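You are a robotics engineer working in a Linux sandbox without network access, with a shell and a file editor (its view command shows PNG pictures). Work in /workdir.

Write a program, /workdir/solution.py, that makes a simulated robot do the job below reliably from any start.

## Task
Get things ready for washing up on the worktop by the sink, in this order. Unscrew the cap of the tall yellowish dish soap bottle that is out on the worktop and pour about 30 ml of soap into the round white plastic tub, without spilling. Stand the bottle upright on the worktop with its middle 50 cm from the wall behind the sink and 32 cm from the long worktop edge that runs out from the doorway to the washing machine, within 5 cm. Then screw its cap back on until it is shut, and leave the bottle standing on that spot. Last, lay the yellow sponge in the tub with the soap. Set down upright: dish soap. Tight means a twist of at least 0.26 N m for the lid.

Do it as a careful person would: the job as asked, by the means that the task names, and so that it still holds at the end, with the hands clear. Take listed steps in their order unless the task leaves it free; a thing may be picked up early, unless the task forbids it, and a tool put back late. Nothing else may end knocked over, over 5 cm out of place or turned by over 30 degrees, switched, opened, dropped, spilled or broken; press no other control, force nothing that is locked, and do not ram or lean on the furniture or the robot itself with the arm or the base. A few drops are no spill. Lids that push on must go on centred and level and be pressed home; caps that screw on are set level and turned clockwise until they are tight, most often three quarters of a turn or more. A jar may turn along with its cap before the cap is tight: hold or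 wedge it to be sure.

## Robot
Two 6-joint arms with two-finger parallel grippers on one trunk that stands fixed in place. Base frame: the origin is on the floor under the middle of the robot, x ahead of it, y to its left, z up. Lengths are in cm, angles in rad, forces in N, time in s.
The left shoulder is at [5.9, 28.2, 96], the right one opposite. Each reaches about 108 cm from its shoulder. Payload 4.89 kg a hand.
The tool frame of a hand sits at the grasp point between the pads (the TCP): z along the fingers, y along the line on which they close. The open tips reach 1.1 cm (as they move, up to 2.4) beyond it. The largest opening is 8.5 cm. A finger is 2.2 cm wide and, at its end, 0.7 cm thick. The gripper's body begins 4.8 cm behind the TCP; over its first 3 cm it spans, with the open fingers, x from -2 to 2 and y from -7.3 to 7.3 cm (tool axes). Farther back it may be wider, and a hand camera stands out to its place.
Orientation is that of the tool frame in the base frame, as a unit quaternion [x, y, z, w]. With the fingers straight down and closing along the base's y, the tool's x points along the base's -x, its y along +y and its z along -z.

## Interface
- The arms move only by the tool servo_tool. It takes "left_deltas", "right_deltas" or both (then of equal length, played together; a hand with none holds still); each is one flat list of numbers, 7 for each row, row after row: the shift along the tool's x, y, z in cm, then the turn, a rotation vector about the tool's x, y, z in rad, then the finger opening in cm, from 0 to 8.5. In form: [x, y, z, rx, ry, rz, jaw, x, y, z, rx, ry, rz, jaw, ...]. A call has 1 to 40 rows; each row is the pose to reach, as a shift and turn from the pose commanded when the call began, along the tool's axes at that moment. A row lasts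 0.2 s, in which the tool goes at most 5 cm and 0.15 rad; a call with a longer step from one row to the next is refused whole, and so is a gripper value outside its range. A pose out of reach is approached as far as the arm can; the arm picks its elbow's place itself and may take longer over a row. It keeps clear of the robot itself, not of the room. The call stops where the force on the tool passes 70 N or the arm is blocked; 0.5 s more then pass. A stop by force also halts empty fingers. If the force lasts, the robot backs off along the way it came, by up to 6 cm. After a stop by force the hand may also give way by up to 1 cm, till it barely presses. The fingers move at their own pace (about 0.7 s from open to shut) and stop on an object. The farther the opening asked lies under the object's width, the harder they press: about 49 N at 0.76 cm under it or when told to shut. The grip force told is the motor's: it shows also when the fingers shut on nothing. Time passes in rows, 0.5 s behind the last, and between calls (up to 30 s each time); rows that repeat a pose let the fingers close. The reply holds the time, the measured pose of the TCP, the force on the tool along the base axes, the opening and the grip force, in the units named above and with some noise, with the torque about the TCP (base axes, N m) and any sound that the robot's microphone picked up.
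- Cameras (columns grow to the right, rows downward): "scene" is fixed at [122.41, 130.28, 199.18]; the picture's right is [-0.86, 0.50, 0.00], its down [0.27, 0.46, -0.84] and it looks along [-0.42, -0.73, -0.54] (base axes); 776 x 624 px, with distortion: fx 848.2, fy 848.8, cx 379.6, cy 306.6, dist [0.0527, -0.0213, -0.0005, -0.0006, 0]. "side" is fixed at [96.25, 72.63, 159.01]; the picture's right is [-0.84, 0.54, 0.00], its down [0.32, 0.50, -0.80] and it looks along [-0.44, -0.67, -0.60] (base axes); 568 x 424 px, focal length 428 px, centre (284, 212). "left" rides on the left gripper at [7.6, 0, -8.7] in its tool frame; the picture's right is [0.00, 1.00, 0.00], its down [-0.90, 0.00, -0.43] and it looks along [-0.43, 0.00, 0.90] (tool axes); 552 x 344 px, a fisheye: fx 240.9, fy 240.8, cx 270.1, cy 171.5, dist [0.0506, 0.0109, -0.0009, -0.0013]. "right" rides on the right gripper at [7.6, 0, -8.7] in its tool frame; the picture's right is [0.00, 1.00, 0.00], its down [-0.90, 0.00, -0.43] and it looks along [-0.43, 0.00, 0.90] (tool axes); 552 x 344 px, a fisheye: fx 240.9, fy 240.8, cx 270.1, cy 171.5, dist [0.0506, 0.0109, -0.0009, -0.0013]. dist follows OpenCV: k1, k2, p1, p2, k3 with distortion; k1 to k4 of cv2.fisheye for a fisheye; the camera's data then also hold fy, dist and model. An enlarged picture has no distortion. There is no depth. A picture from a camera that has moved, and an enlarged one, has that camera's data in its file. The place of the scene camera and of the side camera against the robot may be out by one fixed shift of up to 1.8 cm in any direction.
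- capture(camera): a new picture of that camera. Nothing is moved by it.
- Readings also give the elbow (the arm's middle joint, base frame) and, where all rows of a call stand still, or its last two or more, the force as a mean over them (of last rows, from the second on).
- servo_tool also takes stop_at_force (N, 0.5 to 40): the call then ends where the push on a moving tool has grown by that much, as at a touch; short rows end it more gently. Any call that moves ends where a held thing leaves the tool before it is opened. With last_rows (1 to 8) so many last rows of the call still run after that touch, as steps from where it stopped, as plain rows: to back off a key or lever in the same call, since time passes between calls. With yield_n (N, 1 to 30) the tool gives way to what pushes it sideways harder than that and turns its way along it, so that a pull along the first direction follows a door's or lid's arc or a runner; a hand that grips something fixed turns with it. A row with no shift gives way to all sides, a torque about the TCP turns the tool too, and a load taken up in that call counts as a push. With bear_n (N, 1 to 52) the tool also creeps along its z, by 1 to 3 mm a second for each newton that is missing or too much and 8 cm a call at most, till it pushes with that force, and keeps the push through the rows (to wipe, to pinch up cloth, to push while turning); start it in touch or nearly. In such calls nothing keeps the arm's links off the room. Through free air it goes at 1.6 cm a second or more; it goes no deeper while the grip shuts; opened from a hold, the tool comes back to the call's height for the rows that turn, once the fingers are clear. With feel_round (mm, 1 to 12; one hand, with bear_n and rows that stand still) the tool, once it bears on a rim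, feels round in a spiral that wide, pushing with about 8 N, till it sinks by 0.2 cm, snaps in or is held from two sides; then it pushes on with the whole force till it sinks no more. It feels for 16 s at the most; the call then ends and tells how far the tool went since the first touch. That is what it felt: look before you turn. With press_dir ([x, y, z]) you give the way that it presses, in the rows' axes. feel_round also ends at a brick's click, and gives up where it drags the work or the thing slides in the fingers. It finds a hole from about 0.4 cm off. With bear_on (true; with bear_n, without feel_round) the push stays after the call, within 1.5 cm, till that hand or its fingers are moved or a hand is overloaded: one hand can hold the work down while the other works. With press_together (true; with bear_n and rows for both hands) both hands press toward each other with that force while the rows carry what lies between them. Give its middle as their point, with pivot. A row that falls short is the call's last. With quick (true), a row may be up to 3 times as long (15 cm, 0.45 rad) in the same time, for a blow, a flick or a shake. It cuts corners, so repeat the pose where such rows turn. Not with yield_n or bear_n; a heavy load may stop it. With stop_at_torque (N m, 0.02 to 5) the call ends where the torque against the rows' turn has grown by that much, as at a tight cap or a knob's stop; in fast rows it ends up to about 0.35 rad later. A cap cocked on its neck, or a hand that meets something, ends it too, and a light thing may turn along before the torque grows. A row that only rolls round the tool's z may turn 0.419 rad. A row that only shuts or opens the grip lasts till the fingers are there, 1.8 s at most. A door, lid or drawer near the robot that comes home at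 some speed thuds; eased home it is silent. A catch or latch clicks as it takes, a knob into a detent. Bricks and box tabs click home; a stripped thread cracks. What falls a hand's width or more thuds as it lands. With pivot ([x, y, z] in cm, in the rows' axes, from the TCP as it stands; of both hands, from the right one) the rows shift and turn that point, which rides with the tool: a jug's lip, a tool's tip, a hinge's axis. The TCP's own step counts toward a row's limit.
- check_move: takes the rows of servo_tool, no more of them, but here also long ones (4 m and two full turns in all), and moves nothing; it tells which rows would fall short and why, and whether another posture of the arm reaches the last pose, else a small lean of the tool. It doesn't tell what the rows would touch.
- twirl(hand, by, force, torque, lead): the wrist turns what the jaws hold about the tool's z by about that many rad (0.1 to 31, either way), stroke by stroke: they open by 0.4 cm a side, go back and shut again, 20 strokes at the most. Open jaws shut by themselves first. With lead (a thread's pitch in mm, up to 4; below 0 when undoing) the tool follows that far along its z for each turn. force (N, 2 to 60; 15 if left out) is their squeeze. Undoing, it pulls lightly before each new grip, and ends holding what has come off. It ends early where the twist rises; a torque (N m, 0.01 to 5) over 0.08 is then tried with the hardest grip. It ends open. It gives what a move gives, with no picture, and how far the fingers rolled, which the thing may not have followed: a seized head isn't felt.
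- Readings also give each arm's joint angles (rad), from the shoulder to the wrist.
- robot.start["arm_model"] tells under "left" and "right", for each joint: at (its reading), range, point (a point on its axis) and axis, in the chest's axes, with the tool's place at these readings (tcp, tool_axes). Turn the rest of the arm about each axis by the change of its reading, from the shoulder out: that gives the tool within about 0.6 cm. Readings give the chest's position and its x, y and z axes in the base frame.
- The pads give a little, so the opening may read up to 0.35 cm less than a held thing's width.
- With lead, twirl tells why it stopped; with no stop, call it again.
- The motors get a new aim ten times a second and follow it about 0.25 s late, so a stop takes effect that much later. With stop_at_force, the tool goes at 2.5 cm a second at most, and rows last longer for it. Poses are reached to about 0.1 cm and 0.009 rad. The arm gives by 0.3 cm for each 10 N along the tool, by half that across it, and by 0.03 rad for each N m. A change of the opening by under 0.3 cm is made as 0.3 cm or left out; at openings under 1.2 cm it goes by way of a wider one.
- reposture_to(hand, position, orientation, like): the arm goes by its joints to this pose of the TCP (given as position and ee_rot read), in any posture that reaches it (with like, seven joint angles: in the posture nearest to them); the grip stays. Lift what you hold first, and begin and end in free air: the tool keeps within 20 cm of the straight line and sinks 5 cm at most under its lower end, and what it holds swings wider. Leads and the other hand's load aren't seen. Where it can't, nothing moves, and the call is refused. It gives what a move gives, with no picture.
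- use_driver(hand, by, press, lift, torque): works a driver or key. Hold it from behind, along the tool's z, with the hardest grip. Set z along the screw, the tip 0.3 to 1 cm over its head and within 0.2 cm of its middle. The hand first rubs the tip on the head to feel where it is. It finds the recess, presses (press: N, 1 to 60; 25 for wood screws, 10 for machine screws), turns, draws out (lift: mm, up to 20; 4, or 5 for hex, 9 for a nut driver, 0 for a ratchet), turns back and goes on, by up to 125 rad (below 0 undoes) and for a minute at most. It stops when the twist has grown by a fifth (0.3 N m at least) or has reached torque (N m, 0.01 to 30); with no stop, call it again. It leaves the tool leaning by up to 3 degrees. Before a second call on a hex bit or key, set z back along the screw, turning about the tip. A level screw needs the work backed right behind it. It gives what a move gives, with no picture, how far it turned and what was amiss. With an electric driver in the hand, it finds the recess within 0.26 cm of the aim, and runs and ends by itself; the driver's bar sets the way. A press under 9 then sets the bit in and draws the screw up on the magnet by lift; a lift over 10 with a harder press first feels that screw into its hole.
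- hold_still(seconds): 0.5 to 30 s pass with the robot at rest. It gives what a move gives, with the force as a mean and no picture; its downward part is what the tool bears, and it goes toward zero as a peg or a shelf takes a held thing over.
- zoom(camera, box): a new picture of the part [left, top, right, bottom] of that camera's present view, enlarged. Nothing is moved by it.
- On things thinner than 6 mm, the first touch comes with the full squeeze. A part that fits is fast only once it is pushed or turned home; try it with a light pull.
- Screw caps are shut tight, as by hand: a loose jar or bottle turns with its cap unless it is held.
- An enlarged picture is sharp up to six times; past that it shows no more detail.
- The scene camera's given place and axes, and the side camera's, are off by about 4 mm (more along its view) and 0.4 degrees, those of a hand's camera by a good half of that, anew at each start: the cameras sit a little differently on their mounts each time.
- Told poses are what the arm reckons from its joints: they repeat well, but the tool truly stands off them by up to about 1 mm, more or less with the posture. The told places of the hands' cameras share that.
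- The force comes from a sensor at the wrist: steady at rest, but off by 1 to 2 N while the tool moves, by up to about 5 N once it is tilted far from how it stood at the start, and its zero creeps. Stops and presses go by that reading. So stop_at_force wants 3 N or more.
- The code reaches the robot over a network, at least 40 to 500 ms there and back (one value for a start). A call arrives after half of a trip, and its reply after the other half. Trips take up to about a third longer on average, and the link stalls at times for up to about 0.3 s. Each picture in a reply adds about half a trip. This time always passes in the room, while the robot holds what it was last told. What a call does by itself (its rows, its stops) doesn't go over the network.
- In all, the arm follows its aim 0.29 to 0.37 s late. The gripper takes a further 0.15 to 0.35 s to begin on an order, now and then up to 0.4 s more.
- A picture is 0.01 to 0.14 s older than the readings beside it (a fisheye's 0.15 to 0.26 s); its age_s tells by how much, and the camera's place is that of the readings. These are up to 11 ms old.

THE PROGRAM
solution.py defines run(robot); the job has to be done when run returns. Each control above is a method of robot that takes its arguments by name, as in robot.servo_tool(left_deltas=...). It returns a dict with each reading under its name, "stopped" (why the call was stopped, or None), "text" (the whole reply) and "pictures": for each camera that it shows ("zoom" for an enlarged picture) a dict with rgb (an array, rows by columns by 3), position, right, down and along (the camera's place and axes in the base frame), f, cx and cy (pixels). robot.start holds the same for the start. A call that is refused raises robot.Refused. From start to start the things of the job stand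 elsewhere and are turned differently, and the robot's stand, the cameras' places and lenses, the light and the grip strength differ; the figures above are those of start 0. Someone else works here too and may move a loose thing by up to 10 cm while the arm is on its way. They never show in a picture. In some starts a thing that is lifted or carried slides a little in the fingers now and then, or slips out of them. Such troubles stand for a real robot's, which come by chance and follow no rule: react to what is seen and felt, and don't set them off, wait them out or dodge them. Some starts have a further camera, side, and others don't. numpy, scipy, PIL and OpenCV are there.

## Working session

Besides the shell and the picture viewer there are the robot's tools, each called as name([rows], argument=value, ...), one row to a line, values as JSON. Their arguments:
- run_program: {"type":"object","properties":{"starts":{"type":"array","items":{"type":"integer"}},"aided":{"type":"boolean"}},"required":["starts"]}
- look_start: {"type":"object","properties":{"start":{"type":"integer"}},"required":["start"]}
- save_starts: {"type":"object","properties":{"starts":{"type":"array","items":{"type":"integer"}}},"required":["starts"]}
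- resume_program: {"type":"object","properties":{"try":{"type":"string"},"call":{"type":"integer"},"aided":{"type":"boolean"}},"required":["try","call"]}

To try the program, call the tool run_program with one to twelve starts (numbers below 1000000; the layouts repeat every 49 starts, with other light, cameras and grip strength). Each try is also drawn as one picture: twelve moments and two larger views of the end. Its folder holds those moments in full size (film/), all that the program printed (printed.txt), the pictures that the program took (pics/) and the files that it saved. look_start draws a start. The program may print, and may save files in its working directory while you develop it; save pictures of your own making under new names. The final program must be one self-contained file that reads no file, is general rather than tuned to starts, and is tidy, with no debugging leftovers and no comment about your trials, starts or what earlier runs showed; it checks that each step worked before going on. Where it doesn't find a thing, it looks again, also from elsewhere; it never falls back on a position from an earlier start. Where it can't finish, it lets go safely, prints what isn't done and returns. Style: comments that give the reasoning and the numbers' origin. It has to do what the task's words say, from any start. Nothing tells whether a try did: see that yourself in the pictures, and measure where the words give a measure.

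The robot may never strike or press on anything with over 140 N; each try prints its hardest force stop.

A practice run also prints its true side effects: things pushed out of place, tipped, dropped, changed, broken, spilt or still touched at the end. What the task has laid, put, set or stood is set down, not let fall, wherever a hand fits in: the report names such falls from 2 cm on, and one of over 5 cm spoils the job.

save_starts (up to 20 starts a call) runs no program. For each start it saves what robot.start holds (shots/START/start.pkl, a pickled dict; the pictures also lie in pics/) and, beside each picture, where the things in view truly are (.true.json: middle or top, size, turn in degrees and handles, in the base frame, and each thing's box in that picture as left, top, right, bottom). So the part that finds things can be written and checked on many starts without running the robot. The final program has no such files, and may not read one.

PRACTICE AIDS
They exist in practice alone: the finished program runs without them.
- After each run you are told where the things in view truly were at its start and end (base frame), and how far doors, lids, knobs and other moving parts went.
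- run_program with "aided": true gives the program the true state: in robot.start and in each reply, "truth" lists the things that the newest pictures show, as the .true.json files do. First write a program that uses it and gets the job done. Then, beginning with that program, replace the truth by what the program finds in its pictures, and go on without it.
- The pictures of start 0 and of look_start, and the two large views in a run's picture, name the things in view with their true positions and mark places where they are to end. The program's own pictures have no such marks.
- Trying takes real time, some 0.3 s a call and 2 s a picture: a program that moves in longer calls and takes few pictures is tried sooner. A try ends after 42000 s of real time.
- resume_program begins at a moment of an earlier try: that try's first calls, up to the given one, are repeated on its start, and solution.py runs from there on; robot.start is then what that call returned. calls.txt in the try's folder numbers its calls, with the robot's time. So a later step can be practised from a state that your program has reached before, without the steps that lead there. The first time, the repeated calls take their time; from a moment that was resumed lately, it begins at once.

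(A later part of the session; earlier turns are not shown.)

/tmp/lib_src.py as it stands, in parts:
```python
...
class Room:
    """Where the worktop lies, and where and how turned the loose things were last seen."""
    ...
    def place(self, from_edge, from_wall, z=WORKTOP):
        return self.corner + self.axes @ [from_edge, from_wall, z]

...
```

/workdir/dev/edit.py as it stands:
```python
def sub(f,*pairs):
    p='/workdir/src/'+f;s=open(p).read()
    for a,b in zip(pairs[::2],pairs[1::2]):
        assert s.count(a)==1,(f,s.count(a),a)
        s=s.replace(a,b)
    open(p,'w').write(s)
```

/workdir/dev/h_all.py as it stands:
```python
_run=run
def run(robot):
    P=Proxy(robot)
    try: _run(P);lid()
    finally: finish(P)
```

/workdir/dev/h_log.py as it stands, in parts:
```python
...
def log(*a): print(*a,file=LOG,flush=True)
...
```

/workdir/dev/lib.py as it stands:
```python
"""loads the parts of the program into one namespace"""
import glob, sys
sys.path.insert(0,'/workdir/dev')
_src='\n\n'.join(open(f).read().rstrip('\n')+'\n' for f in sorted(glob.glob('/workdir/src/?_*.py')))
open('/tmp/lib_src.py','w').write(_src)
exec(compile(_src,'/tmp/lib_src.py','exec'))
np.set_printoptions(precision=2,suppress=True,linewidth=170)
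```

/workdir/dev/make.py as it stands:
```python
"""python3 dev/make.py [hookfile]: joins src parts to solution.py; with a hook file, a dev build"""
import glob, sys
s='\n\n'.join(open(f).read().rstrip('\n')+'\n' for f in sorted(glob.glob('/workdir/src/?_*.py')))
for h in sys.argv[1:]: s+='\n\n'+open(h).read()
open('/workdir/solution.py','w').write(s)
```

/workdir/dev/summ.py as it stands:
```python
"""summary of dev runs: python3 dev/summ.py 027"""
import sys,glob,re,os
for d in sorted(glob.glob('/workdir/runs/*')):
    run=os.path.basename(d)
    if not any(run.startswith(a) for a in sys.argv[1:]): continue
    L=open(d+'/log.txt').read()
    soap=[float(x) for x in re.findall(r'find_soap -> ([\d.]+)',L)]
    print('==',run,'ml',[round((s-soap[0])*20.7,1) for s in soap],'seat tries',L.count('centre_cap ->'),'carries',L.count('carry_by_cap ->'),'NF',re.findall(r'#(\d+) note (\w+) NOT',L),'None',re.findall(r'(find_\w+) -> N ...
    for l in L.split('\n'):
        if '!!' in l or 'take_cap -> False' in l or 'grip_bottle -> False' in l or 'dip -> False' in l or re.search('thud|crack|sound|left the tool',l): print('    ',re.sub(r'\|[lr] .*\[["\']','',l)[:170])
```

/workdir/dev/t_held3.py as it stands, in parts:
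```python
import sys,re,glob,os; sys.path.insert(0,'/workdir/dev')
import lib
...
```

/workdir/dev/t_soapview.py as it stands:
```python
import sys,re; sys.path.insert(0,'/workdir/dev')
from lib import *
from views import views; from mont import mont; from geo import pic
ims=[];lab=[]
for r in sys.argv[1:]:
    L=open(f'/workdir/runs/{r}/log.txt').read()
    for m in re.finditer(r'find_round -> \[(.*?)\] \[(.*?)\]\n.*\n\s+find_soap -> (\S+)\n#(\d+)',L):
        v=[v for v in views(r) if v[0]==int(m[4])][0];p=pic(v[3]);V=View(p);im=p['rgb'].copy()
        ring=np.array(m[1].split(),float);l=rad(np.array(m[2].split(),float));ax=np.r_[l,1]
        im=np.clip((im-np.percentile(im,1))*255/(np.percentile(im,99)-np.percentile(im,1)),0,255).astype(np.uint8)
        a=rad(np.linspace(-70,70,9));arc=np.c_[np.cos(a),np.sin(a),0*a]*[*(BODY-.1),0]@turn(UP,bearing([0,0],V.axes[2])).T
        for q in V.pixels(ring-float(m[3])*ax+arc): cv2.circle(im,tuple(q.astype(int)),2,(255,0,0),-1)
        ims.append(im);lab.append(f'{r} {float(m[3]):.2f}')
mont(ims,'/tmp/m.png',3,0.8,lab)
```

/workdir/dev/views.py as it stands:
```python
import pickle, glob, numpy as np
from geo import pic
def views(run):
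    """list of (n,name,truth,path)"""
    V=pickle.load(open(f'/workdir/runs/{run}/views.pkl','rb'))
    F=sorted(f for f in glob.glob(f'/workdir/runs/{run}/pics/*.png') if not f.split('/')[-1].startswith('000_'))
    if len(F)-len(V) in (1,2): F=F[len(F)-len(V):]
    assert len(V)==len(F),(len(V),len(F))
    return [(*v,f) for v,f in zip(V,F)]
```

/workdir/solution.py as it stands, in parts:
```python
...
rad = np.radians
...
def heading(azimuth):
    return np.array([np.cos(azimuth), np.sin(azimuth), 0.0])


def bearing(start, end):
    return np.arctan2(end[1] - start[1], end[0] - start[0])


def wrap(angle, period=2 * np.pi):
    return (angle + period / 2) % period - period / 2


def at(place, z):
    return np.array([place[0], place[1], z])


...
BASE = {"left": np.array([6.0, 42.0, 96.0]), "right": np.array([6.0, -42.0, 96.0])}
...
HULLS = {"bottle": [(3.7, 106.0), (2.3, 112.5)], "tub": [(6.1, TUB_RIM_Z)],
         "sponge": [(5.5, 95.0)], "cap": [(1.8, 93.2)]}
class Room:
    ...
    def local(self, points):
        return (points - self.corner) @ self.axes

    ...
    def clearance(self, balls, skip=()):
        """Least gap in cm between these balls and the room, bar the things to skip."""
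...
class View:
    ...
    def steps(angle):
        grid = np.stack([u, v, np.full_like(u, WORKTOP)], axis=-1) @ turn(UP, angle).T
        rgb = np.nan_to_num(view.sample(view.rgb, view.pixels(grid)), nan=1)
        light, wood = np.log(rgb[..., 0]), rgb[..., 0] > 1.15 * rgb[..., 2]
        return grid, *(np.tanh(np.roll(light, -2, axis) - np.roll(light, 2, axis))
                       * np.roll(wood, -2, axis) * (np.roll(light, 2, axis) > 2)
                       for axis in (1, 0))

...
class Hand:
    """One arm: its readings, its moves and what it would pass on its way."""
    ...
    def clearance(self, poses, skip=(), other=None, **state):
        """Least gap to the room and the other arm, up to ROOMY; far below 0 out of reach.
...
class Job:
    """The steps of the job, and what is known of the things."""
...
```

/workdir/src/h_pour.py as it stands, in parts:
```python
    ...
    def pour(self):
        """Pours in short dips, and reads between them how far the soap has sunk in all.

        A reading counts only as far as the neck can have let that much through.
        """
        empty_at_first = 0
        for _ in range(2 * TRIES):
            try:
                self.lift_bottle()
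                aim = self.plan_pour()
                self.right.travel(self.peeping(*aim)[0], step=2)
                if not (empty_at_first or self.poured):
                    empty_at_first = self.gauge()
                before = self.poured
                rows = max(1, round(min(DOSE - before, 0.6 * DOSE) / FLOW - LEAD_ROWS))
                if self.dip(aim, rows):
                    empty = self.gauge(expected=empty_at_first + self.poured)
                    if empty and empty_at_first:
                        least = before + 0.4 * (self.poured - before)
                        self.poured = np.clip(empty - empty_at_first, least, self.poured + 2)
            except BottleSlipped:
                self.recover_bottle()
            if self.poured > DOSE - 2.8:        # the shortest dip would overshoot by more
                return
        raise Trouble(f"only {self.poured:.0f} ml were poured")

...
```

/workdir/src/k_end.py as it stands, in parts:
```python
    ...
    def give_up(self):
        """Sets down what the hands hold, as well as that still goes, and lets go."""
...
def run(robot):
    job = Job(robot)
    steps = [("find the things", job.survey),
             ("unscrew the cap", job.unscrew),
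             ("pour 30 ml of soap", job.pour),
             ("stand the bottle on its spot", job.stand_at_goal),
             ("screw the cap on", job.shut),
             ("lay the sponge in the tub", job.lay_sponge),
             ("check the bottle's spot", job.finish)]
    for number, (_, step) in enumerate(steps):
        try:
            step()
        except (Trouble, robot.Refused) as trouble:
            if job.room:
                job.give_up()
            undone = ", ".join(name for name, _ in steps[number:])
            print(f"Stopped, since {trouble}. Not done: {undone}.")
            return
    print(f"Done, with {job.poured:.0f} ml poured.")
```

```bash
cd /workdir && python3 dev/t_soapview.py 041_start490 && grep -E "find_round|find_soap|dip ->" runs/041_start490/log.txt | head -16; sed -n '/#60 /,/recover_bottle ->/p' runs/041_start501/log.txt | cut -c1-200 | head -60
```

```text
      find_round -> [ 53.29   8.81 118.61] [-0.1 -0.2]
      find_soap -> 10.69999999999991
      find_round -> [ 53.31   8.71 118.62] [ 0.1 -0.2]
      find_soap -> 10.679999999999911
#81 205s dip -> True
      find_round -> [ 53.69   8.77 118.5 ] [ 0.2 -0.3]
      find_soap -> 11.939999999999884
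      find_round -> [ 53.67   8.77 118.49] [-0.1  0. ]
      find_soap -> 11.919999999999884
#94 234s dip -> True
      find_round -> [ 53.74   8.8  118.52] [ 0.2 -0.1]
      find_soap -> 12.359999999999875
      find_round -> [ 53.69   8.79 118.48] [ 0.3 -0.1]
      find_soap -> 12.339999999999876
      find_round -> [ 80.02  14.76 113.24] [-0.4  0.3]
      find_round -> [ 80.02  14.81 110.39] [-0.6 -0.2]
   #60 155.7 |l [68.68, 48.36, 92.58] F[-0.5, 0.2, 1.2] T[0.02, -0.13, 0.0] w3.16 g45.9 |r [68.43, 32.38, 102.36] F[1.8, 1.1, 1.7] T[-0.12, 0.23, 0.11] w4.29 g41.4 ["stopped in row 11 (left hand): the
   #61 157.8 |l [68.68, 48.37, 92.58] F[-0.9, -0.1, 0.3] T[0.05, -0.12, 0.01] w6.51 g0.1 
   #62 159.8 |l [66.66, 48.17, 98.18] F[-0.6, 0.0, -0.6] T[0.04, -0.12, -0.02] w6.51 g0.1 
   #63 note cap [68.86 48.27 90.8 ] [0. 0. 1.]
#63 160s put_cap_down -> None
#63 160s take_cap_off -> True
#63 160s unscrew -> None
   #64 166.6 |l [30.04, 37.87, 128.03] F[-0.1, -0.1, 0.6] T[0.03, -0.01, -0.01] w6.51 g0.1 
   #65 168.3 |r [68.42, 32.39, 103.87] F[2.8, 0.4, -0.8] T[-0.1, 0.26, 0.24] w4.25 g42.1 
   #66 170.4 |l [30.01, 37.87, 128.06] F[0.5, -0.1, 0.3] T[0.03, 0.06, -0.02] w6.51 g0.2 |r [65.4, 29.79, 106.38] F[2.8, 1.7, 1.5] T[-0.07, 0.19, 0.12] w3.39 g4.9 ['stopped in row 5 (right hand): the 
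#66 170s lift_bottle !! the bottle slipped out
   #67 172.7 |r [65.4, 29.77, 106.38] F[2.7, 1.3, 1.7] T[-0.1, 0.25, 0.14] w8.5 g0.0 
   #68 176.3 |r [56.31, 22.12, 107.88] F[3.0, 1.1, 2.2] T[-0.15, 0.31, 0.21] w8.5 g0.1 
   #69 181.5 |r [37.9, -11.92, 112.09] F[2.9, 0.8, 1.8] T[-0.09, 0.29, 0.2] w8.5 g0.1 
   #70 186.1 |l [62.9, 30.24, 118.66] F[-1.1, 0.3, -0.2] T[-0.03, -0.19, -0.02] w6.51 g0.0 
   #71 note bottle [ 66.91  30.67 111.5 ] 0.8
   #72 188.4 |l [64.38, 31.1, 118.68] F[-1.0, 0.4, -0.4] T[-0.02, -0.2, -0.01] w6.51 g0.0 
   #73 note bottle [ 66.9   30.67 111.5 ] 0.8
#73 188s hover -> None
   #74 note tub [94.32  9.58 97.  ] [0. 0. 1.]
   #75 196.2 |r [58.68, 22.02, 103.98] F[2.7, 0.7, 1.1] T[-0.06, 0.18, 0.24] w8.5 g0.1 
   #76 197.5 |r [58.61, 22.19, 103.99] F[2.6, 1.3, 1.0] T[-0.08, 0.16, 0.19] w8.5 g0.0 
   #77 note bottle [ 66.9   30.66 111.5 ] 0.8
   #78 201.5 |r [66.87, 30.71, 102.29] F[2.5, 0.8, 2.0] T[-0.17, 0.25, 0.22] w8.5 g0.0 
   #79 note bottle [ 66.9   30.67 111.5 ] 0.8
   #80 204.7 |r [66.86, 30.7, 102.33] F[1.8, 1.3, 2.9] T[-0.15, 0.22, 0.18] w4.29 g45.4 
#80 205s grip_bottle -> True
#80 205s hold_bottle -> None
#80 205s recover_bottle -> None
```

View /tmp/m.png

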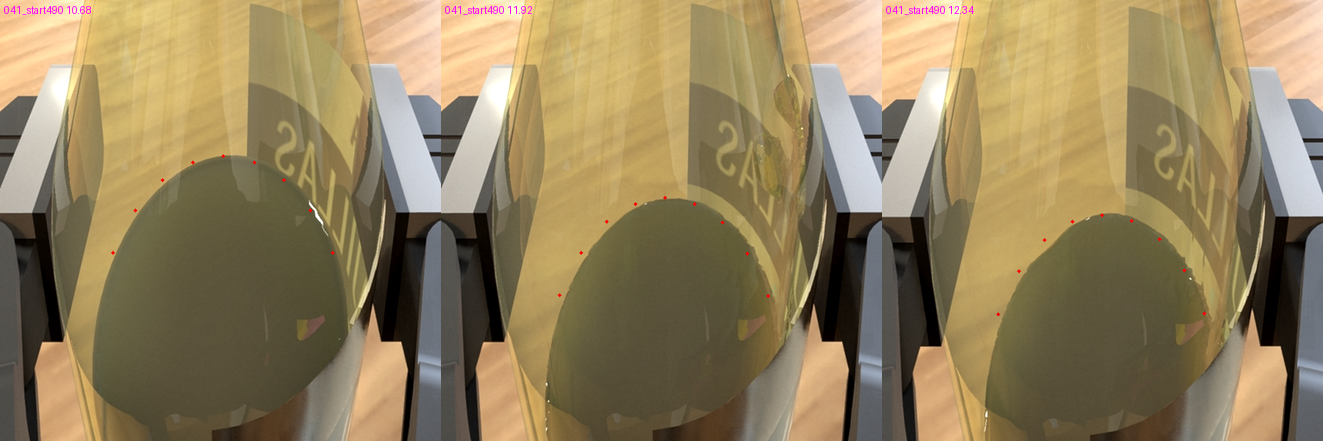

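```bash
cd /workdir && cat > /tmp/e.py <<'E'
import sys; sys.path.insert(0,'/workdir/dev')
from edit import sub
sub('h_pour.py','least, self.poured + 2)','least, self.poured + 1)')
sub('k_end.py','''        except (Trouble, robot.Refused) as trouble:
            if job.room:
                job.give_up()
            undone = ", ".join(name for name, _ in steps[number:])
            print(f"Stopped, since {trouble}. Not done: {undone}.")
            return
''','''        except Exception as trouble:        # whatever it is, the hands must not stay full
            if job.room:
                job.give_up()
            undone = ", ".join(name for name, _ in steps[number:])
            print(f"Stopped, since {trouble}. Not done: {undone}.")
            return
''')
E
python3 /tmp/e.py
cat > dev/h_stale.py <<'E'
# dev only: makes the remembered place of a thing stale, as if it had been moved
RNG=[None];DONE=set()
def stale(job,name,key):
    room=job.room
    if key in DONE or name not in room.things: return
    DONE.add(key)
    if RNG[0] is None: RNG[0]=np.random.default_rng(int(abs(job.robot.start['right_position'][0])*1000+job.lenses['scene']['f']*10))
    true=room.things[name]
    for _ in range(200):
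        p=true+RNG[0].uniform(3,10)*heading(RNG[0].uniform(0,6.28))
        u,v,_z=room.local(p);r=HULLS[name][0][0]
        if u>r+1 and room.clearance(np.r_[at(p,96),r],[name])>(2 if name=='sponge' else 4):
            room.things[name]=p;log('STALE',key,p-true);return
_hover=Job.hover
def hover(s,name,hand,grip):
    stale(s,name,'hover '+name);return _hover(s,name,hand,grip)
Job.hover=hover
_travel=Hand.travel
_spot=Job.spot
def spot(s,name,hand):
    r=_spot(s,name,hand)
    if name=='tub' and s.room.shut and 'bottle' in s.room.things and not s.poured:
        cap=s.room.things['bottle'];toward=bearing(BASE['right'],cap)
        if abs(wrap(s.room.turns['bottle']-toward,np.pi))<rad(45): stale(s,'bottle','right grip')
    return r
Job.spot=spot
_plan=Job.plan_pour
def plan_pour(s):
    stale(s,'tub','pour 2' if s.poured else 'pour 1');return _plan(s)
Job.plan_pour=plan_pour
E
python3 dev/make.py dev/h_log.py dev/h_stale.py dev/h_all.py; python3 -c "import ast;ast.parse(open('solution.py').read())"
```

```text
(no output)
```

run_program(starts=[541,544,548,551,556,560,565,572])

```text
start 541: the program ran to its end; ended at 491 s after 199 calls; force stops 0; side effects: none; picture: runs/042_start541/film.png
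truly, at the start (base frame, cm): dish soap middle [60.3, 23.2, 101.0], turned 170.0 degrees; food tub middle [84.7, -12.2, 93.5], turned -88.0 degrees; sink side worktop top [79.0, -4.0, 90.0], turned -180.0 degrees; sponge middle [70.0, -33.5, 93.0]; lid middle [60.3, 23.2, 111.5], turned 170.0 degrees
truly, at the end (base frame, cm): dish soap middle [85.2, 5.1, 101.0], turned -161.0 degrees; food tub middle [84.5, -12.2, 93.5], turned -88.0 degrees; sink side worktop top [79.0, -4.0, 90.0], turned -180.0 degrees; sponge middle [84.5, -12.2, 92.9]; cleaning cloth middle [68.5, -32.0, 90.7], its own corners [[78.4, -20.6, 90.4], [76.0, -26.3, 90.8], [66.7, -42.3, 90.2], [76.9, -41.3, 90.3]], 60% lying open
truly, parts that move: coffee mill crank turns from 0 (shut) to 360 (open) degrees: -0 at the start, -0 to -0 on the way, -0 at the end; coffee mill drawer slides from 0 (shut) to 75 (open) mm: -0 at the start, -0 to -0 on the way, -0 at the end; spray trigger turns from 0 (shut) to 20 (open) degrees: -0 at the start, -0 to -0 on the way, -0 at the end; citrus press lever turns from 0 (shut) to 76 (open) degrees: -0 at the start, -0 to -0 on the way, -0 at the end
Done, with 28 ml poured.

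start 544: the program ran to its end; ended at 452 s after 185 calls; force stops 0; side effects: none; picture: runs/042_start544/film.png
truly, at the start (base frame, cm): dish soap middle [68.3, 32.7, 101.0], turned 10.0 degrees; food tub middle [67.3, -9.5, 93.5], turned 15.0 degrees; sink side worktop top [69.0, -4.0, 90.0], turned 180.0 degrees; sponge middle [60.0, -33.5, 93.0]; lid middle [68.3, 32.7, 111.5], turned 10.0 degrees; water glass middle [76.0, 43.5, 94.8], turned 180.0 degrees; coffee mill crank middle [85.0, 48.2, 109.4], turned to -0.0 degrees (shut 0.0, open 360.0)
truly, at the end (base frame, cm): dish soap middle [74.9, 5.1, 101.0], turned 30.0 degrees; food tub middle [67.4, -9.4, 93.5], turned 18.0 degrees; sink side worktop top [69.0, -4.0, 90.0], turned 180.0 degrees; sponge middle [67.4, -9.4, 92.7]; cleaning cloth middle [58.5, -31.9, 90.7], its own corners [[68.4, -20.6, 90.4], [66.0, -26.2, 90.8], [56.7, -42.4, 90.2], [66.9, -41.3, 90.3]], 60% lying open; lid middle [74.9, 5.1, 111.6], turned 44.0 degrees
truly, parts that move: coffee mill crank turns from 0 (shut) to 360 (open) degrees: -0 at the start, -0 to -0 on the way, -0 at the end; citrus press lever turns from 0 (shut) to 76 (open) degrees: -0 at the start, -0 to -0 on the way, -0 at the end; coffee mill drawer slides from 0 (shut) to 75 (open) mm: -0 at the start, -0 to -0 on the way, -0 at the end; bread grater crank turns from 0 (shut) to 360 (open) degrees: -0 at the start, -0 to -0 on the way, -0 at the end; spray trigger turns from 0 (shut) to 20 (open) degrees: -0 at the start, -0 to -0 on the way, -0 at the end
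Done, with 30 ml poured.

start 548: the program ran to its end; ended at 435 s after 173 calls; force stops 0; side effects: none; picture: runs/042_start548/film.png
truly, at the start (base frame, cm): dish soap middle [66.3, 29.8, 101.0], turned -134.0 degrees; food tub middle [58.9, -7.4, 93.5], turned 113.0 degrees; sink side worktop top [69.0, 1.0, 90.0], turned -180.0 degrees; sponge middle [60.0, -28.5, 93.0]; lid middle [66.3, 29.8, 111.5], turned -134.0 degrees; cleaning cloth middle [58.5, -26.9, 90.7], its own corners [[68.4, -15.6, 90.4], [66.1, -21.3, 90.8], [56.8, -37.3, 90.2], [66.9, -36.3, 90.3]], 60% lying open
truly, at the end (base frame, cm): dish soap middle [75.5, 10.4, 101.0], turned -154.0 degrees; food tub middle [58.7, -6.9, 93.5], turned 113.0 degrees; sink side worktop top [69.0, 1.0, 90.0], turned -180.0 degrees; sponge middle [58.8, -6.9, 92.7]; cleaning cloth middle [58.5, -26.9, 90.7], its own corners [[68.4, -15.6, 90.4], [66.1, -21.3, 90.8], [56.7, -37.3, 90.2], [66.9, -36.3, 90.3]], 60% lying open; full kitchen roll middle [74.2, -30.5, 100.7], turned -180.0 degrees; lid middle [75.5, 10.4, 111.6], turned -126.0 degrees
truly, parts that move: coffee mill crank turns from 0 (shut) to 360 (open) degrees: -0 at the start, -0 to -0 on the way, -0 at the end; citrus press lever turns from 0 (shut) to 76 (open) degrees: -0 at the start, -0 to -0 on the way, -0 at the end; coffee mill drawer slides from 0 (shut) to 75 (open) mm: -0 at the start, -0 to -0 on the way, -0 at the end; spray trigger turns from 0 (shut) to 20 (open) degrees: -0 at the start, -0 to -0 on the way, -0 at the end
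Done, with 29 ml poured.

start 551: the program ran to its end; ended at 443 s after 200 calls; force stops 0; side effects: none; picture: runs/042_start551/film.png
truly, at the start (base frame, cm): dish soap middle [70.9, 41.3, 101.0], turned 175.0 degrees; food tub middle [66.3, 3.9, 93.5], turned -85.0 degrees; sink side worktop top [74.0, 6.0, 90.0], turned 180.0 degrees; sponge middle [65.0, -23.5, 93.0]; lid middle [70.9, 41.3, 111.5], turned 175.0 degrees
truly, at the end (base frame, cm): dish soap middle [80.4, 14.9, 101.0], turned -169.0 degrees; food tub middle [66.3, 4.2, 93.5], turned -85.0 degrees; sink side worktop top [74.0, 6.0, 90.0], turned 180.0 degrees; sponge middle [66.3, 4.2, 92.6]; cleaning cloth middle [63.5, -21.9, 90.7], its own corners [[73.4, -10.6, 90.4], [71.0, -16.2, 90.8], [61.6, -32.4, 90.2], [71.8, -31.3, 90.3]], 60% lying open
truly, parts that move: coffee mill crank turns from 0 (shut) to 360 (open) degrees: -0 at the start, -0 to -0 on the way, -0 at the end; citrus press lever turns from 0 (shut) to 76 (open) degrees: -0 at the start, -0 to -0 on the way, -0 at the end; coffee mill drawer slides from 0 (shut) to 75 (open) mm: -0 at the start, -0 to -0 on the way, -0 at the end; bread grater crank turns from 0 (shut) to 360 (open) degrees: -0 at the start, -0 to -0 on the way, -0 at the end; spray trigger turns from 0 (shut) to 20 (open) degrees: -0 at the start, -0 to -0 on the way, -0 at the end
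Done, with 29 ml poured.

start 556: the program ran to its end; ended at 428 s after 188 calls; force stops 0; side effects: none; picture: runs/042_start556/film.png
truly, at the start (base frame, cm): dish soap middle [70.9, 32.1, 101.0], turned 143.0 degrees; food tub middle [49.5, -4.9, 93.5], turned -107.0 degrees; sink side worktop top [69.0, 1.0, 90.0], turned 180.0 degrees; sponge middle [60.0, -28.5, 93.0]; lid middle [70.9, 32.1, 111.5], turned 143.0 degrees
truly, at the end (base frame, cm): dish soap middle [75.5, 10.5, 101.0], turned -156.0 degrees; food tub middle [49.5, -4.3, 93.5], turned -108.0 degrees; sink side worktop top [69.0, 1.0, 90.0], turned 180.0 degrees; sponge middle [49.5, -4.3, 92.7]; cleaning cloth middle [58.5, -26.9, 90.7], its own corners [[68.4, -15.6, 90.4], [66.0, -21.2, 90.8], [56.6, -37.4, 90.2], [66.8, -36.3, 90.3]], 60% lying open; full kitchen roll middle [74.2, -30.5, 100.7], turned 180.0 degrees; lid middle [75.5, 10.5, 111.6], turned -139.0 degrees
truly, parts that move: coffee mill crank turns from 0 (shut) to 360 (open) degrees: -0 at the start, -0 to -0 on the way, -0 at the end; citrus press lever turns from 0 (shut) to 76 (open) degrees: -0 at the start, -0 to -0 on the way, -0 at the end; coffee mill drawer slides from 0 (shut) to 75 (open) mm: -0 at the start, -0 to -0 on the way, -0 at the end; bread grater crank turns from 0 (shut) to 360 (open) degrees: -0 at the start, -0 to -0 on the way, -0 at the end; spray trigger turns from 0 (shut) to 20 (open) degrees: -0 at the start, -0 to -0 on the way, -0 at the end
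Done, with 31 ml poured.

start 560: the program ran to its end; ended at 417 s after 188 calls; force stops 0; side effects: none; picture: runs/042_start560/film.png
truly, at the start (base frame, cm): dish soap middle [70.5, 33.2, 101.0], turned 87.0 degrees; food tub middle [81.0, -8.2, 93.5], turned -174.0 degrees; sink side worktop top [74.0, -4.0, 90.0], turned 180.0 degrees; sponge middle [65.0, -33.5, 93.0]
truly, at the end (base frame, cm): dish soap middle [80.2, 4.8, 101.0], turned 17.0 degrees; food tub middle [80.8, -8.2, 93.5], turned -173.0 degrees; sink side worktop top [74.0, -4.0, 90.0], turned 180.0 degrees; sponge middle [80.8, -8.2, 92.8]; cleaning cloth middle [63.5, -31.9, 90.7], its own corners [[73.4, -20.6, 90.4], [71.0, -26.2, 90.8], [61.7, -42.4, 90.2], [71.9, -41.3, 90.3]], 60% lying open
truly, parts that move: coffee mill crank turns from 0 (shut) to 360 (open) degrees: -0 at the start, -0 to -0 on the way, -0 at the end; citrus press lever turns from 0 (shut) to 76 (open) degrees: -0 at the start, -0 to -0 on the way, -0 at the end; coffee mill drawer slides from 0 (shut) to 75 (open) mm: -0 at the start, -0 to -0 on the way, -0 at the end; spray trigger turns from 0 (shut) to 20 (open) degrees: -0 at the start, -0 to -0 on the way, -0 at the end; bread grater crank turns from 0 (shut) to 360 (open) degrees: -0 at the start, -0 to -0 on the way, -0 at the end
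Done, with 29 ml poured.

start 565: the program ran to its end; ended at 409 s after 173 calls; force stops 0; side effects: none; picture: runs/042_start565/film.png
truly, at the start (base frame, cm): dish soap middle [58.3, 27.0, 101.0], turned -99.0 degrees; food tub middle [71.6, 5.1, 93.5], turned -2.0 degrees; sink side worktop top [79.0, 1.0, 90.0], turned -180.0 degrees; sponge middle [70.0, -28.5, 93.0]; lid middle [58.3, 27.0, 111.5], turned -99.0 degrees
truly, at the end (base frame, cm): dish soap middle [85.6, 10.5, 101.0], turned -154.0 degrees; food tub middle [71.3, 5.3, 93.5], turned -2.0 degrees; sink side worktop top [79.0, 1.0, 90.0], turned -180.0 degrees; sponge middle [71.3, 5.3, 92.6]; cleaning cloth middle [68.9, -27.0, 90.7], its own corners [[78.6, -15.4, 90.4], [76.3, -21.2, 90.8], [66.8, -37.3, 90.2], [77.4, -36.2, 90.3]], 60% lying open
truly, parts that move: coffee mill crank turns from 0 (shut) to 360 (open) degrees: -0 at the start, -0 to -0 on the way, -0 at the end; coffee mill drawer slides from 0 (shut) to 75 (open) mm: -0 at the start, -0 to -0 on the way, -0 at the end; citrus press lever turns from 0 (shut) to 76 (open) degrees: -0 at the start, -0 to -0 on the way, -0 at the end; spray trigger turns from 0 (shut) to 20 (open) degrees: -0 at the start, -0 to -0 on the way, -0 at the end
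Done, with 29 ml poured.

start 572: the program ran to its end; ended at 486 s after 187 calls; force stops 0; side effects: none; picture: runs/042_start572/film.png
truly, at the start (base frame, cm): dish soap middle [60.3, 52.7, 101.0], turned 30.0 degrees; food tub middle [63.2, -6.5, 93.5], turned -51.0 degrees; sink side worktop top [74.0, 1.0, 90.0], turned 180.0 degrees; sponge middle [65.0, -28.5, 93.0]; lid middle [60.3, 52.7, 111.5], turned 30.0 degrees
truly, at the end (base frame, cm): dish soap middle [80.2, 10.1, 101.0], turned 23.0 degrees; food tub middle [63.2, -5.9, 93.5], turned -52.0 degrees; sink side worktop top [74.0, 1.0, 90.0], turned 180.0 degrees; sponge middle [63.2, -5.9, 92.6]; cleaning cloth middle [63.5, -26.9, 90.7], its own corners [[73.4, -15.6, 90.4], [71.0, -21.3, 90.8], [61.7, -37.4, 90.2], [71.8, -36.3, 90.3]], 60% lying open
truly, parts that move: coffee mill crank turns from 0 (shut) to 360 (open) degrees: -0 at the start, -0 to -0 on the way, -0 at the end; coffee mill drawer slides from 0 (shut) to 75 (open) mm: -0 at the start, -0 to -0 on the way, -0 at the end; citrus press lever turns from 0 (shut) to 76 (open) degrees: -0 at the start, -0 to -0 on the way, -0 at the end; bread grater crank turns from 0 (shut) to 360 (open) degrees: -0 at the start, -0 to -0 on the way, -0 at the end; spray trigger turns from 0 (shut) to 20 (open) degrees: -0 at the start, -0 to -0 on the way, -0 at the end
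Done, with 30 ml poured.
```

```bash
cd /workdir; python3 dev/summ.py 042 | cut -c1-330; for d in runs/042_*; do echo "== $d"; grep -E "STALE" $d/log.txt | tr '\n' ';'; echo; done
```

```text
== 042_start541 ml [0.0, 3.7, 3.7, 18.6, 22.4, 28.6, 31.9] seat tries 1 carries 1 NF [] None [] tight ['True'] settle ['True']
== 042_start544 ml [0.0, 0.0, 18.6, 29.8] seat tries 1 carries 2 NF [] None [] tight ['True'] settle ['True']
== 042_start548 ml [0.0, -1.7, 16.6, 26.9] seat tries 1 carries 0 NF [('96', 'cap')] None [] tight ['True'] settle ['True']
== 042_start551 ml [0.0, -1.2, 17.4, 34.8, 28.2] seat tries 1 carries 2 NF [] None [] tight ['True'] settle ['True']
        #122 258.9 stopped in row 17 (left hand): the held thing left the tool; the commanded pose is now the measured one']
     #122 259s seat_cap !! the cap slipped out
== 042_start556 ml [0.0, -0.4, 19.9, 30.6] seat tries 1 carries 1 NF [('110', 'cap')] None [] tight ['True'] settle ['True']
== 042_start560 ml [0.0, 2.1, 18.6, 30.6] seat tries 1 carries 1 NF [('110', 'cap')] None [] tight ['True'] settle ['True']
== 042_start565 ml [0.0, 0.8, 19.5, 29.4] seat tries 1 carries 0 NF [('96', 'cap')] None [] tight ['True'] settle ['True']
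== 042_start572 ml [0.0, 0.8, 17.4, 31.0] seat tries 1 carries 2 NF [('109', 'cap')] None [] tight ['True'] settle ['True']
== runs/042_start541
STALE hover bottle [ 6.69 -5.84  0.  ];STALE right grip [ 0.16 -4.11  0.  ];STALE hover cap [-3.68 -1.53  0.  ];
== runs/042_start544
STALE hover bottle [ 3.46 -4.62  0.  ];STALE right grip [-2.99 -5.3   0.  ];STALE hover cap [-2.74 -2.82  0.  ];
== runs/042_start548
STALE hover bottle [2.31 3.22 0.  ];STALE right grip [ 5.21 -0.69  0.  ];STALE hover cap [-4.17  6.38  0.  ];
== runs/042_start551
STALE hover bottle [-1.78 -2.49  0.  ];STALE right grip [-2.16  9.5   0.  ];STALE hover cap [ 1.74 -3.02  0.  ];
== runs/042_start556
STALE hover bottle [-4.27  1.57  0.  ];STALE right grip [ 1.01 -4.72  0.  ];STALE hover cap [-0.7   9.86  0.  ];
== runs/042_start560
STALE hover bottle [ 1.19 -5.05  0.  ];STALE right grip [-0.9  -9.78  0.  ];STALE hover cap [ 6.81 -3.31  0.  ];
== runs/042_start565
STALE hover bottle [ 4.94 -5.56  0.  ];STALE right grip [0.  4.7 0. ];STALE hover cap [-7.66 -1.22  0.  ];
== runs/042_start572
STALE hover bottle [ 5.84 -5.74  0.  ];STALE right grip [-6.96 -6.38  0.  ];STALE hover cap [5.99 3.83 0.  ];
```

```bash
cd /workdir && python3 - <<'E'
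s=open('dev/h_stale.py').read()
s=s.replace("    if key in DONE or name not in room.things: return\n","    if key in DONE or name not in room.things or name not in('tub','sponge'): return\n")
s=s.replace("room.clearance(np.r_[at(p,96),r],[name])>(2 if name=='sponge' else 4)","room.clearance(np.r_[at(p,97.5),r],[name])>(1 if name=='sponge' else 3)")
open('dev/h_stale.py','w').write(s)
E
cat > /tmp/t.py <<'E'
import sys; sys.path.insert(0,'/workdir/dev')
from lib import *
room=Room(np.array([48.,-35,0]),0.)
print(room.clearance(np.r_[room.place(18,40,97.5),6.1]),room.clearance(np.r_[room.place(15,17,97.5),5.5]))
E
python3 /tmp/t.py; python3 dev/make.py dev/h_log.py dev/h_stale.py dev/h_all.py
```

```text
19.673047937719744 5.601801655587259
```

run_program(starts=[589,592,596,601,607,612,617,625])

```text
start 589: the program ran to its end; ended at 445 s after 192 calls; force stops 0; side effects: none; picture: runs/043_start589/film.png
truly, at the start (base frame, cm): dish soap middle [72.4, 34.6, 101.0], turned -133.0 degrees; food tub middle [67.9, -11.4, 93.5], turned -88.0 degrees; sink side worktop top [74.0, -4.0, 90.0], turned 180.0 degrees; sponge middle [65.0, -33.5, 93.0]; lid middle [72.4, 34.6, 111.5], turned -133.0 degrees; cleaning cloth middle [63.5, -31.9, 90.7], its own corners [[73.4, -20.7, 90.4], [71.1, -26.3, 90.8], [61.7, -42.4, 90.2], [71.9, -41.3, 90.3]], 60% lying open
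truly, at the end (base frame, cm): dish soap middle [80.4, 4.7, 101.0], turned -165.0 degrees; food tub middle [68.0, -10.7, 93.5], turned -88.0 degrees; sink side worktop top [74.0, -4.0, 90.0], turned 180.0 degrees; sponge middle [68.0, -10.7, 92.6]; cleaning cloth middle [63.5, -31.9, 90.7], its own corners [[73.4, -20.6, 90.4], [71.1, -26.3, 90.8], [61.7, -42.4, 90.2], [71.9, -41.3, 90.3]], 60% lying open
truly, parts that move: coffee mill crank turns from 0 (shut) to 360 (open) degrees: -0 at the start, -0 to -0 on the way, -0 at the end; citrus press lever turns from 0 (shut) to 76 (open) degrees: -0 at the start, -0 to -0 on the way, -0 at the end; coffee mill drawer slides from 0 (shut) to 75 (open) mm: -0 at the start, -0 to -0 on the way, -0 at the end; spray trigger turns from 0 (shut) to 20 (open) degrees: -0 at the start, -0 to -0 on the way, -0 at the end
Done, with 29 ml poured.

start 592: the program ran to its end; ended at 450 s after 190 calls; force stops 0; side effects: none; picture: runs/043_start592/film.png
truly, at the start (base frame, cm): dish soap middle [79.4, 29.9, 101.0], turned -139.0 degrees; food tub middle [70.9, 8.8, 93.5], turned 148.0 degrees; sink side worktop top [79.0, -4.0, 90.0], turned 180.0 degrees; sponge middle [70.0, -33.5, 93.0]
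truly, at the end (base frame, cm): dish soap middle [84.3, 5.3, 101.0], turned -161.0 degrees; food tub middle [71.1, 7.3, 93.5], turned 153.0 degrees; sink side worktop top [79.0, -4.0, 90.0], turned 180.0 degrees; sponge middle [71.1, 7.3, 92.6]; cleaning cloth middle [68.5, -32.0, 90.7], its own corners [[78.4, -20.6, 90.4], [76.1, -26.3, 90.8], [66.7, -42.4, 90.2], [76.9, -41.3, 90.3]], 60% lying open
truly, parts that move: coffee mill crank turns from 0 (shut) to 360 (open) degrees: -0 at the start, -0 to -0 on the way, -0 at the end; citrus press lever turns from 0 (shut) to 76 (open) degrees: -0 at the start, -0 to -0 on the way, -0 at the end; coffee mill drawer slides from 0 (shut) to 75 (open) mm: -0 at the start, -0 to -0 on the way, -0 at the end; bread grater crank turns from 0 (shut) to 360 (open) degrees: -0 at the start, -0 to -0 on the way, -0 at the end; spray trigger turns from 0 (shut) to 20 (open) degrees: -0 at the start, -0 to -0 on the way, -0 at the end
Done, with 30 ml poured.

start 596: the program ran to its end; ended at 443 s after 163 calls; force stops 0; side effects: none; picture: runs/043_start596/film.png
truly, at the start (base frame, cm): dish soap middle [74.2, 36.8, 101.0], turned 110.0 degrees; food tub middle [59.7, -4.3, 93.5], turned 155.0 degrees; sink side worktop top [79.0, -4.0, 90.0], turned -180.0 degrees; sponge middle [70.0, -33.5, 93.0]
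truly, at the end (base frame, cm): dish soap middle [84.5, 4.6, 101.0], turned 23.0 degrees; food tub middle [59.7, -4.3, 93.5], turned 155.0 degrees; sink side worktop top [79.0, -4.0, 90.0], turned -180.0 degrees; sponge middle [70.0, -33.5, 93.0]; cleaning cloth middle [68.5, -31.9, 90.7], its own corners [[78.4, -20.6, 90.4], [76.1, -26.3, 90.8], [66.8, -42.3, 90.2], [76.9, -41.3, 90.3]], 60% lying open
truly, parts that move: coffee mill crank turns from 0 (shut) to 360 (open) degrees: -0 at the start, -0 to -0 on the way, -0 at the end; coffee mill drawer slides from 0 (shut) to 75 (open) mm: -0 at the start, -0 to -0 on the way, -0 at the end; citrus press lever turns from 0 (shut) to 76 (open) degrees: -0 at the start, -0 to -0 on the way, -0 at the end; bread grater crank turns from 0 (shut) to 360 (open) degrees: -0 at the start, -0 to -0 on the way, -0 at the end
Stopped, since there is no room to move the sponge. Not done: lay the sponge in the tub, check the bottle's spot.

start 601: the program ran to its end; ended at 445 s after 189 calls; force stops 0; side effects: none; picture: runs/043_start601/film.png
truly, at the start (base frame, cm): dish soap middle [71.9, 36.9, 101.0], turned -77.0 degrees; food tub middle [64.5, 8.7, 93.5], turned -69.0 degrees; sink side worktop top [79.0, -4.0, 90.0], turned 180.0 degrees; sponge middle [70.0, -33.5, 93.0]
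truly, at the end (base frame, cm): dish soap middle [85.2, 5.5, 101.0], turned -168.0 degrees; food tub middle [64.3, 9.2, 93.5], turned -69.0 degrees; sink side worktop top [79.0, -4.0, 90.0], turned 180.0 degrees; sponge middle [64.3, 9.2, 92.7]; cleaning cloth middle [68.5, -32.0, 90.7], its own corners [[78.4, -20.6, 90.4], [76.1, -26.4, 90.8], [66.7, -42.4, 90.2], [76.9, -41.4, 90.3]], 60% lying open
truly, parts that move: coffee mill crank turns from 0 (shut) to 360 (open) degrees: -0 at the start, -0 to -0 on the way, -0 at the end; coffee mill drawer slides from 0 (shut) to 75 (open) mm: -0 at the start, -0 to -0 on the way, -0 at the end; citrus press lever turns from 0 (shut) to 76 (open) degrees: -0 at the start, -0 to -0 on the way, -0 at the end; bread grater crank turns from 0 (shut) to 360 (open) degrees: -0 at the start, -0 to -0 on the way, -0 at the end; spray trigger turns from 0 (shut) to 20 (open) degrees: -0 at the start, -0 to -0 on the way, -0 at the end
Done, with 28 ml poured.

start 607: the program ran to its end; ended at 471 s after 188 calls; force stops 0; side effects: none; picture: runs/043_start607/film.png
truly, at the start (base frame, cm): dish soap middle [78.9, 34.3, 101.0], turned -117.0 degrees; food tub middle [60.2, 7.5, 93.5], turned -108.0 degrees; sink side worktop top [74.0, -4.0, 90.0], turned -180.0 degrees; sponge middle [65.0, -33.5, 93.0]
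truly, at the end (base frame, cm): dish soap middle [79.3, 5.2, 101.0], turned -167.0 degrees; food tub middle [60.2, 8.1, 93.5], turned -108.0 degrees; sink side worktop top [74.0, -4.0, 90.0], turned -180.0 degrees; sponge middle [60.2, 8.1, 92.6]; cleaning cloth middle [63.5, -31.9, 90.7], its own corners [[73.4, -20.5, 90.4], [71.0, -26.2, 90.8], [61.8, -42.3, 90.2], [71.9, -41.3, 90.3]], 60% lying open; lid middle [79.3, 5.2, 111.6], turned -145.0 degrees
truly, parts that move: coffee mill crank turns from 0 (shut) to 360 (open) degrees: -0 at the start, -0 to -0 on the way, -0 at the end; citrus press lever turns from 0 (shut) to 76 (open) degrees: -0 at the start, -0 to -0 on the way, -0 at the end; coffee mill drawer slides from 0 (shut) to 75 (open) mm: -0 at the start, -0 to -0 on the way, -0 at the end; bread grater crank turns from 0 (shut) to 360 (open) degrees: -0 at the start, -0 to -0 on the way, -0 at the end; spray trigger turns from 0 (shut) to 20 (open) degrees: -0 at the start, -0 to -0 on the way, -0 at the end
Done, with 30 ml poured.

start 612: the program ran to its end; ended at 505 s after 216 calls; force stops 0; side effects: none; picture: runs/043_start612/film.png
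truly, at the start (base frame, cm): dish soap middle [62.6, 36.9, 101.0], turned -88.0 degrees; food tub middle [49.7, -6.6, 93.5], turned 108.0 degrees; sink side worktop top [69.0, -14.0, 90.0], turned 180.0 degrees; sponge middle [59.9, -43.5, 93.0]; lid middle [62.6, 36.9, 111.5], turned -88.0 degrees; cleaning cloth middle [58.5, -41.9, 90.7], its own corners [[68.4, -30.7, 90.4], [66.1, -36.3, 90.8], [56.7, -52.4, 90.2], [66.9, -51.3, 90.3]], 60% lying open
truly, at the end (base frame, cm): dish soap middle [77.4, -4.9, 101.0], turned -168.0 degrees; food tub middle [49.7, -6.4, 93.5], turned 108.0 degrees; sink side worktop top [69.0, -14.0, 90.0], turned 180.0 degrees; sponge middle [49.8, -6.4, 92.7]; lid middle [77.4, -4.9, 111.6], turned -127.0 degrees; cleaning cloth middle [58.5, -42.0, 90.7], its own corners [[68.4, -30.6, 90.4], [66.0, -36.3, 90.8], [56.7, -52.4, 90.2], [66.8, -51.4, 90.3]], 60% lying open
truly, parts that move: coffee mill crank turns from 0 (shut) to 360 (open) degrees: -0 at the start, -0 to -0 on the way, -0 at the end; coffee mill drawer slides from 0 (shut) to 75 (open) mm: -0 at the start, -0 to -0 on the way, -0 at the end; citrus press lever turns from 0 (shut) to 76 (open) degrees: -0 at the start, -0 to -0 on the way, -0 at the end; bread grater crank turns from 0 (shut) to 360 (open) degrees: -0 at the start, -0 to -0 on the way, -0 at the end; spray trigger turns from 0 (shut) to 20 (open) degrees: -0 at the start, -0 to -0 on the way, -0 at the end
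Done, with 31 ml poured.

start 617: the program ran to its end; ended at 422 s after 190 calls; force stops 0; side effects: none; picture: runs/043_start617/film.png
truly, at the start (base frame, cm): dish soap middle [72.6, 31.8, 101.0], turned -21.0 degrees; food tub middle [63.9, 4.0, 93.5], turned -4.0 degrees; sink side worktop top [79.0, 1.0, 90.0], turned 180.0 degrees; sponge middle [70.0, -28.5, 93.0]; lid middle [72.6, 31.8, 111.5], turned -21.0 degrees
truly, at the end (base frame, cm): dish soap middle [84.6, 10.3, 101.0], turned 21.0 degrees; food tub middle [63.9, 4.1, 93.5], turned -5.0 degrees; sink side worktop top [79.0, 1.0, 90.0], turned 180.0 degrees; sponge middle [63.9, 4.1, 92.7]; cleaning cloth middle [68.3, -26.9, 90.7], its own corners [[78.4, -15.7, 90.4], [75.8, -21.4, 90.8], [66.3, -37.4, 90.2], [76.6, -36.4, 90.3]], 61% lying open
truly, parts that move: coffee mill crank turns from 0 (shut) to 360 (open) degrees: -0 at the start, -0 to -0 on the way, -0 at the end; citrus press lever turns from 0 (shut) to 76 (open) degrees: -0 at the start, -0 to -0 on the way, -0 at the end; coffee mill drawer slides from 0 (shut) to 75 (open) mm: -0 at the start, -0 to -0 on the way, -0 at the end; bread grater crank turns from 0 (shut) to 360 (open) degrees: -0 at the start, -0 to -0 on the way, -0 at the end; spray trigger turns from 0 (shut) to 20 (open) degrees: -0 at the start, -0 to -0 on the way, -0 at the end
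Done, with 29 ml poured.

start 625: the program ran to its end; ended at 436 s after 189 calls; force stops 0; side effects: none; picture: runs/043_start625/film.png
truly, at the start (base frame, cm): dish soap middle [73.8, 20.4, 101.0], turned -52.0 degrees; food tub middle [65.4, 0.7, 93.5], turned -118.0 degrees; sink side worktop top [74.0, -4.0, 90.0], turned 180.0 degrees; sponge middle [65.0, -33.5, 93.0]; lid middle [73.8, 20.4, 111.5], turned -52.0 degrees
truly, at the end (base frame, cm): dish soap middle [79.8, 5.0, 101.0], turned 18.0 degrees; food tub middle [65.0, 1.1, 93.5], turned -118.0 degrees; sink side worktop top [74.0, -4.0, 90.0], turned 180.0 degrees; sponge middle [65.0, 1.1, 92.7]; cleaning cloth middle [63.5, -31.9, 90.7], its own corners [[73.4, -20.6, 90.4], [71.1, -26.2, 90.8], [61.7, -42.4, 90.2], [71.9, -41.3, 90.3]], 60% lying open
truly, parts that move: citrus press lever turns from 0 (shut) to 76 (open) degrees: -0 at the start, -0 to -0 on the way, -0 at the end; coffee mill crank turns from 0 (shut) to 360 (open) degrees: -0 at the start, -0 to -0 on the way, -0 at the end; coffee mill drawer slides from 0 (shut) to 75 (open) mm: -0 at the start, -0 to -0 on the way, -0 at the end; spray trigger turns from 0 (shut) to 20 (open) degrees: -0 at the start, -0 to -0 on the way, -0 at the end
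Done, with 30 ml poured.
```

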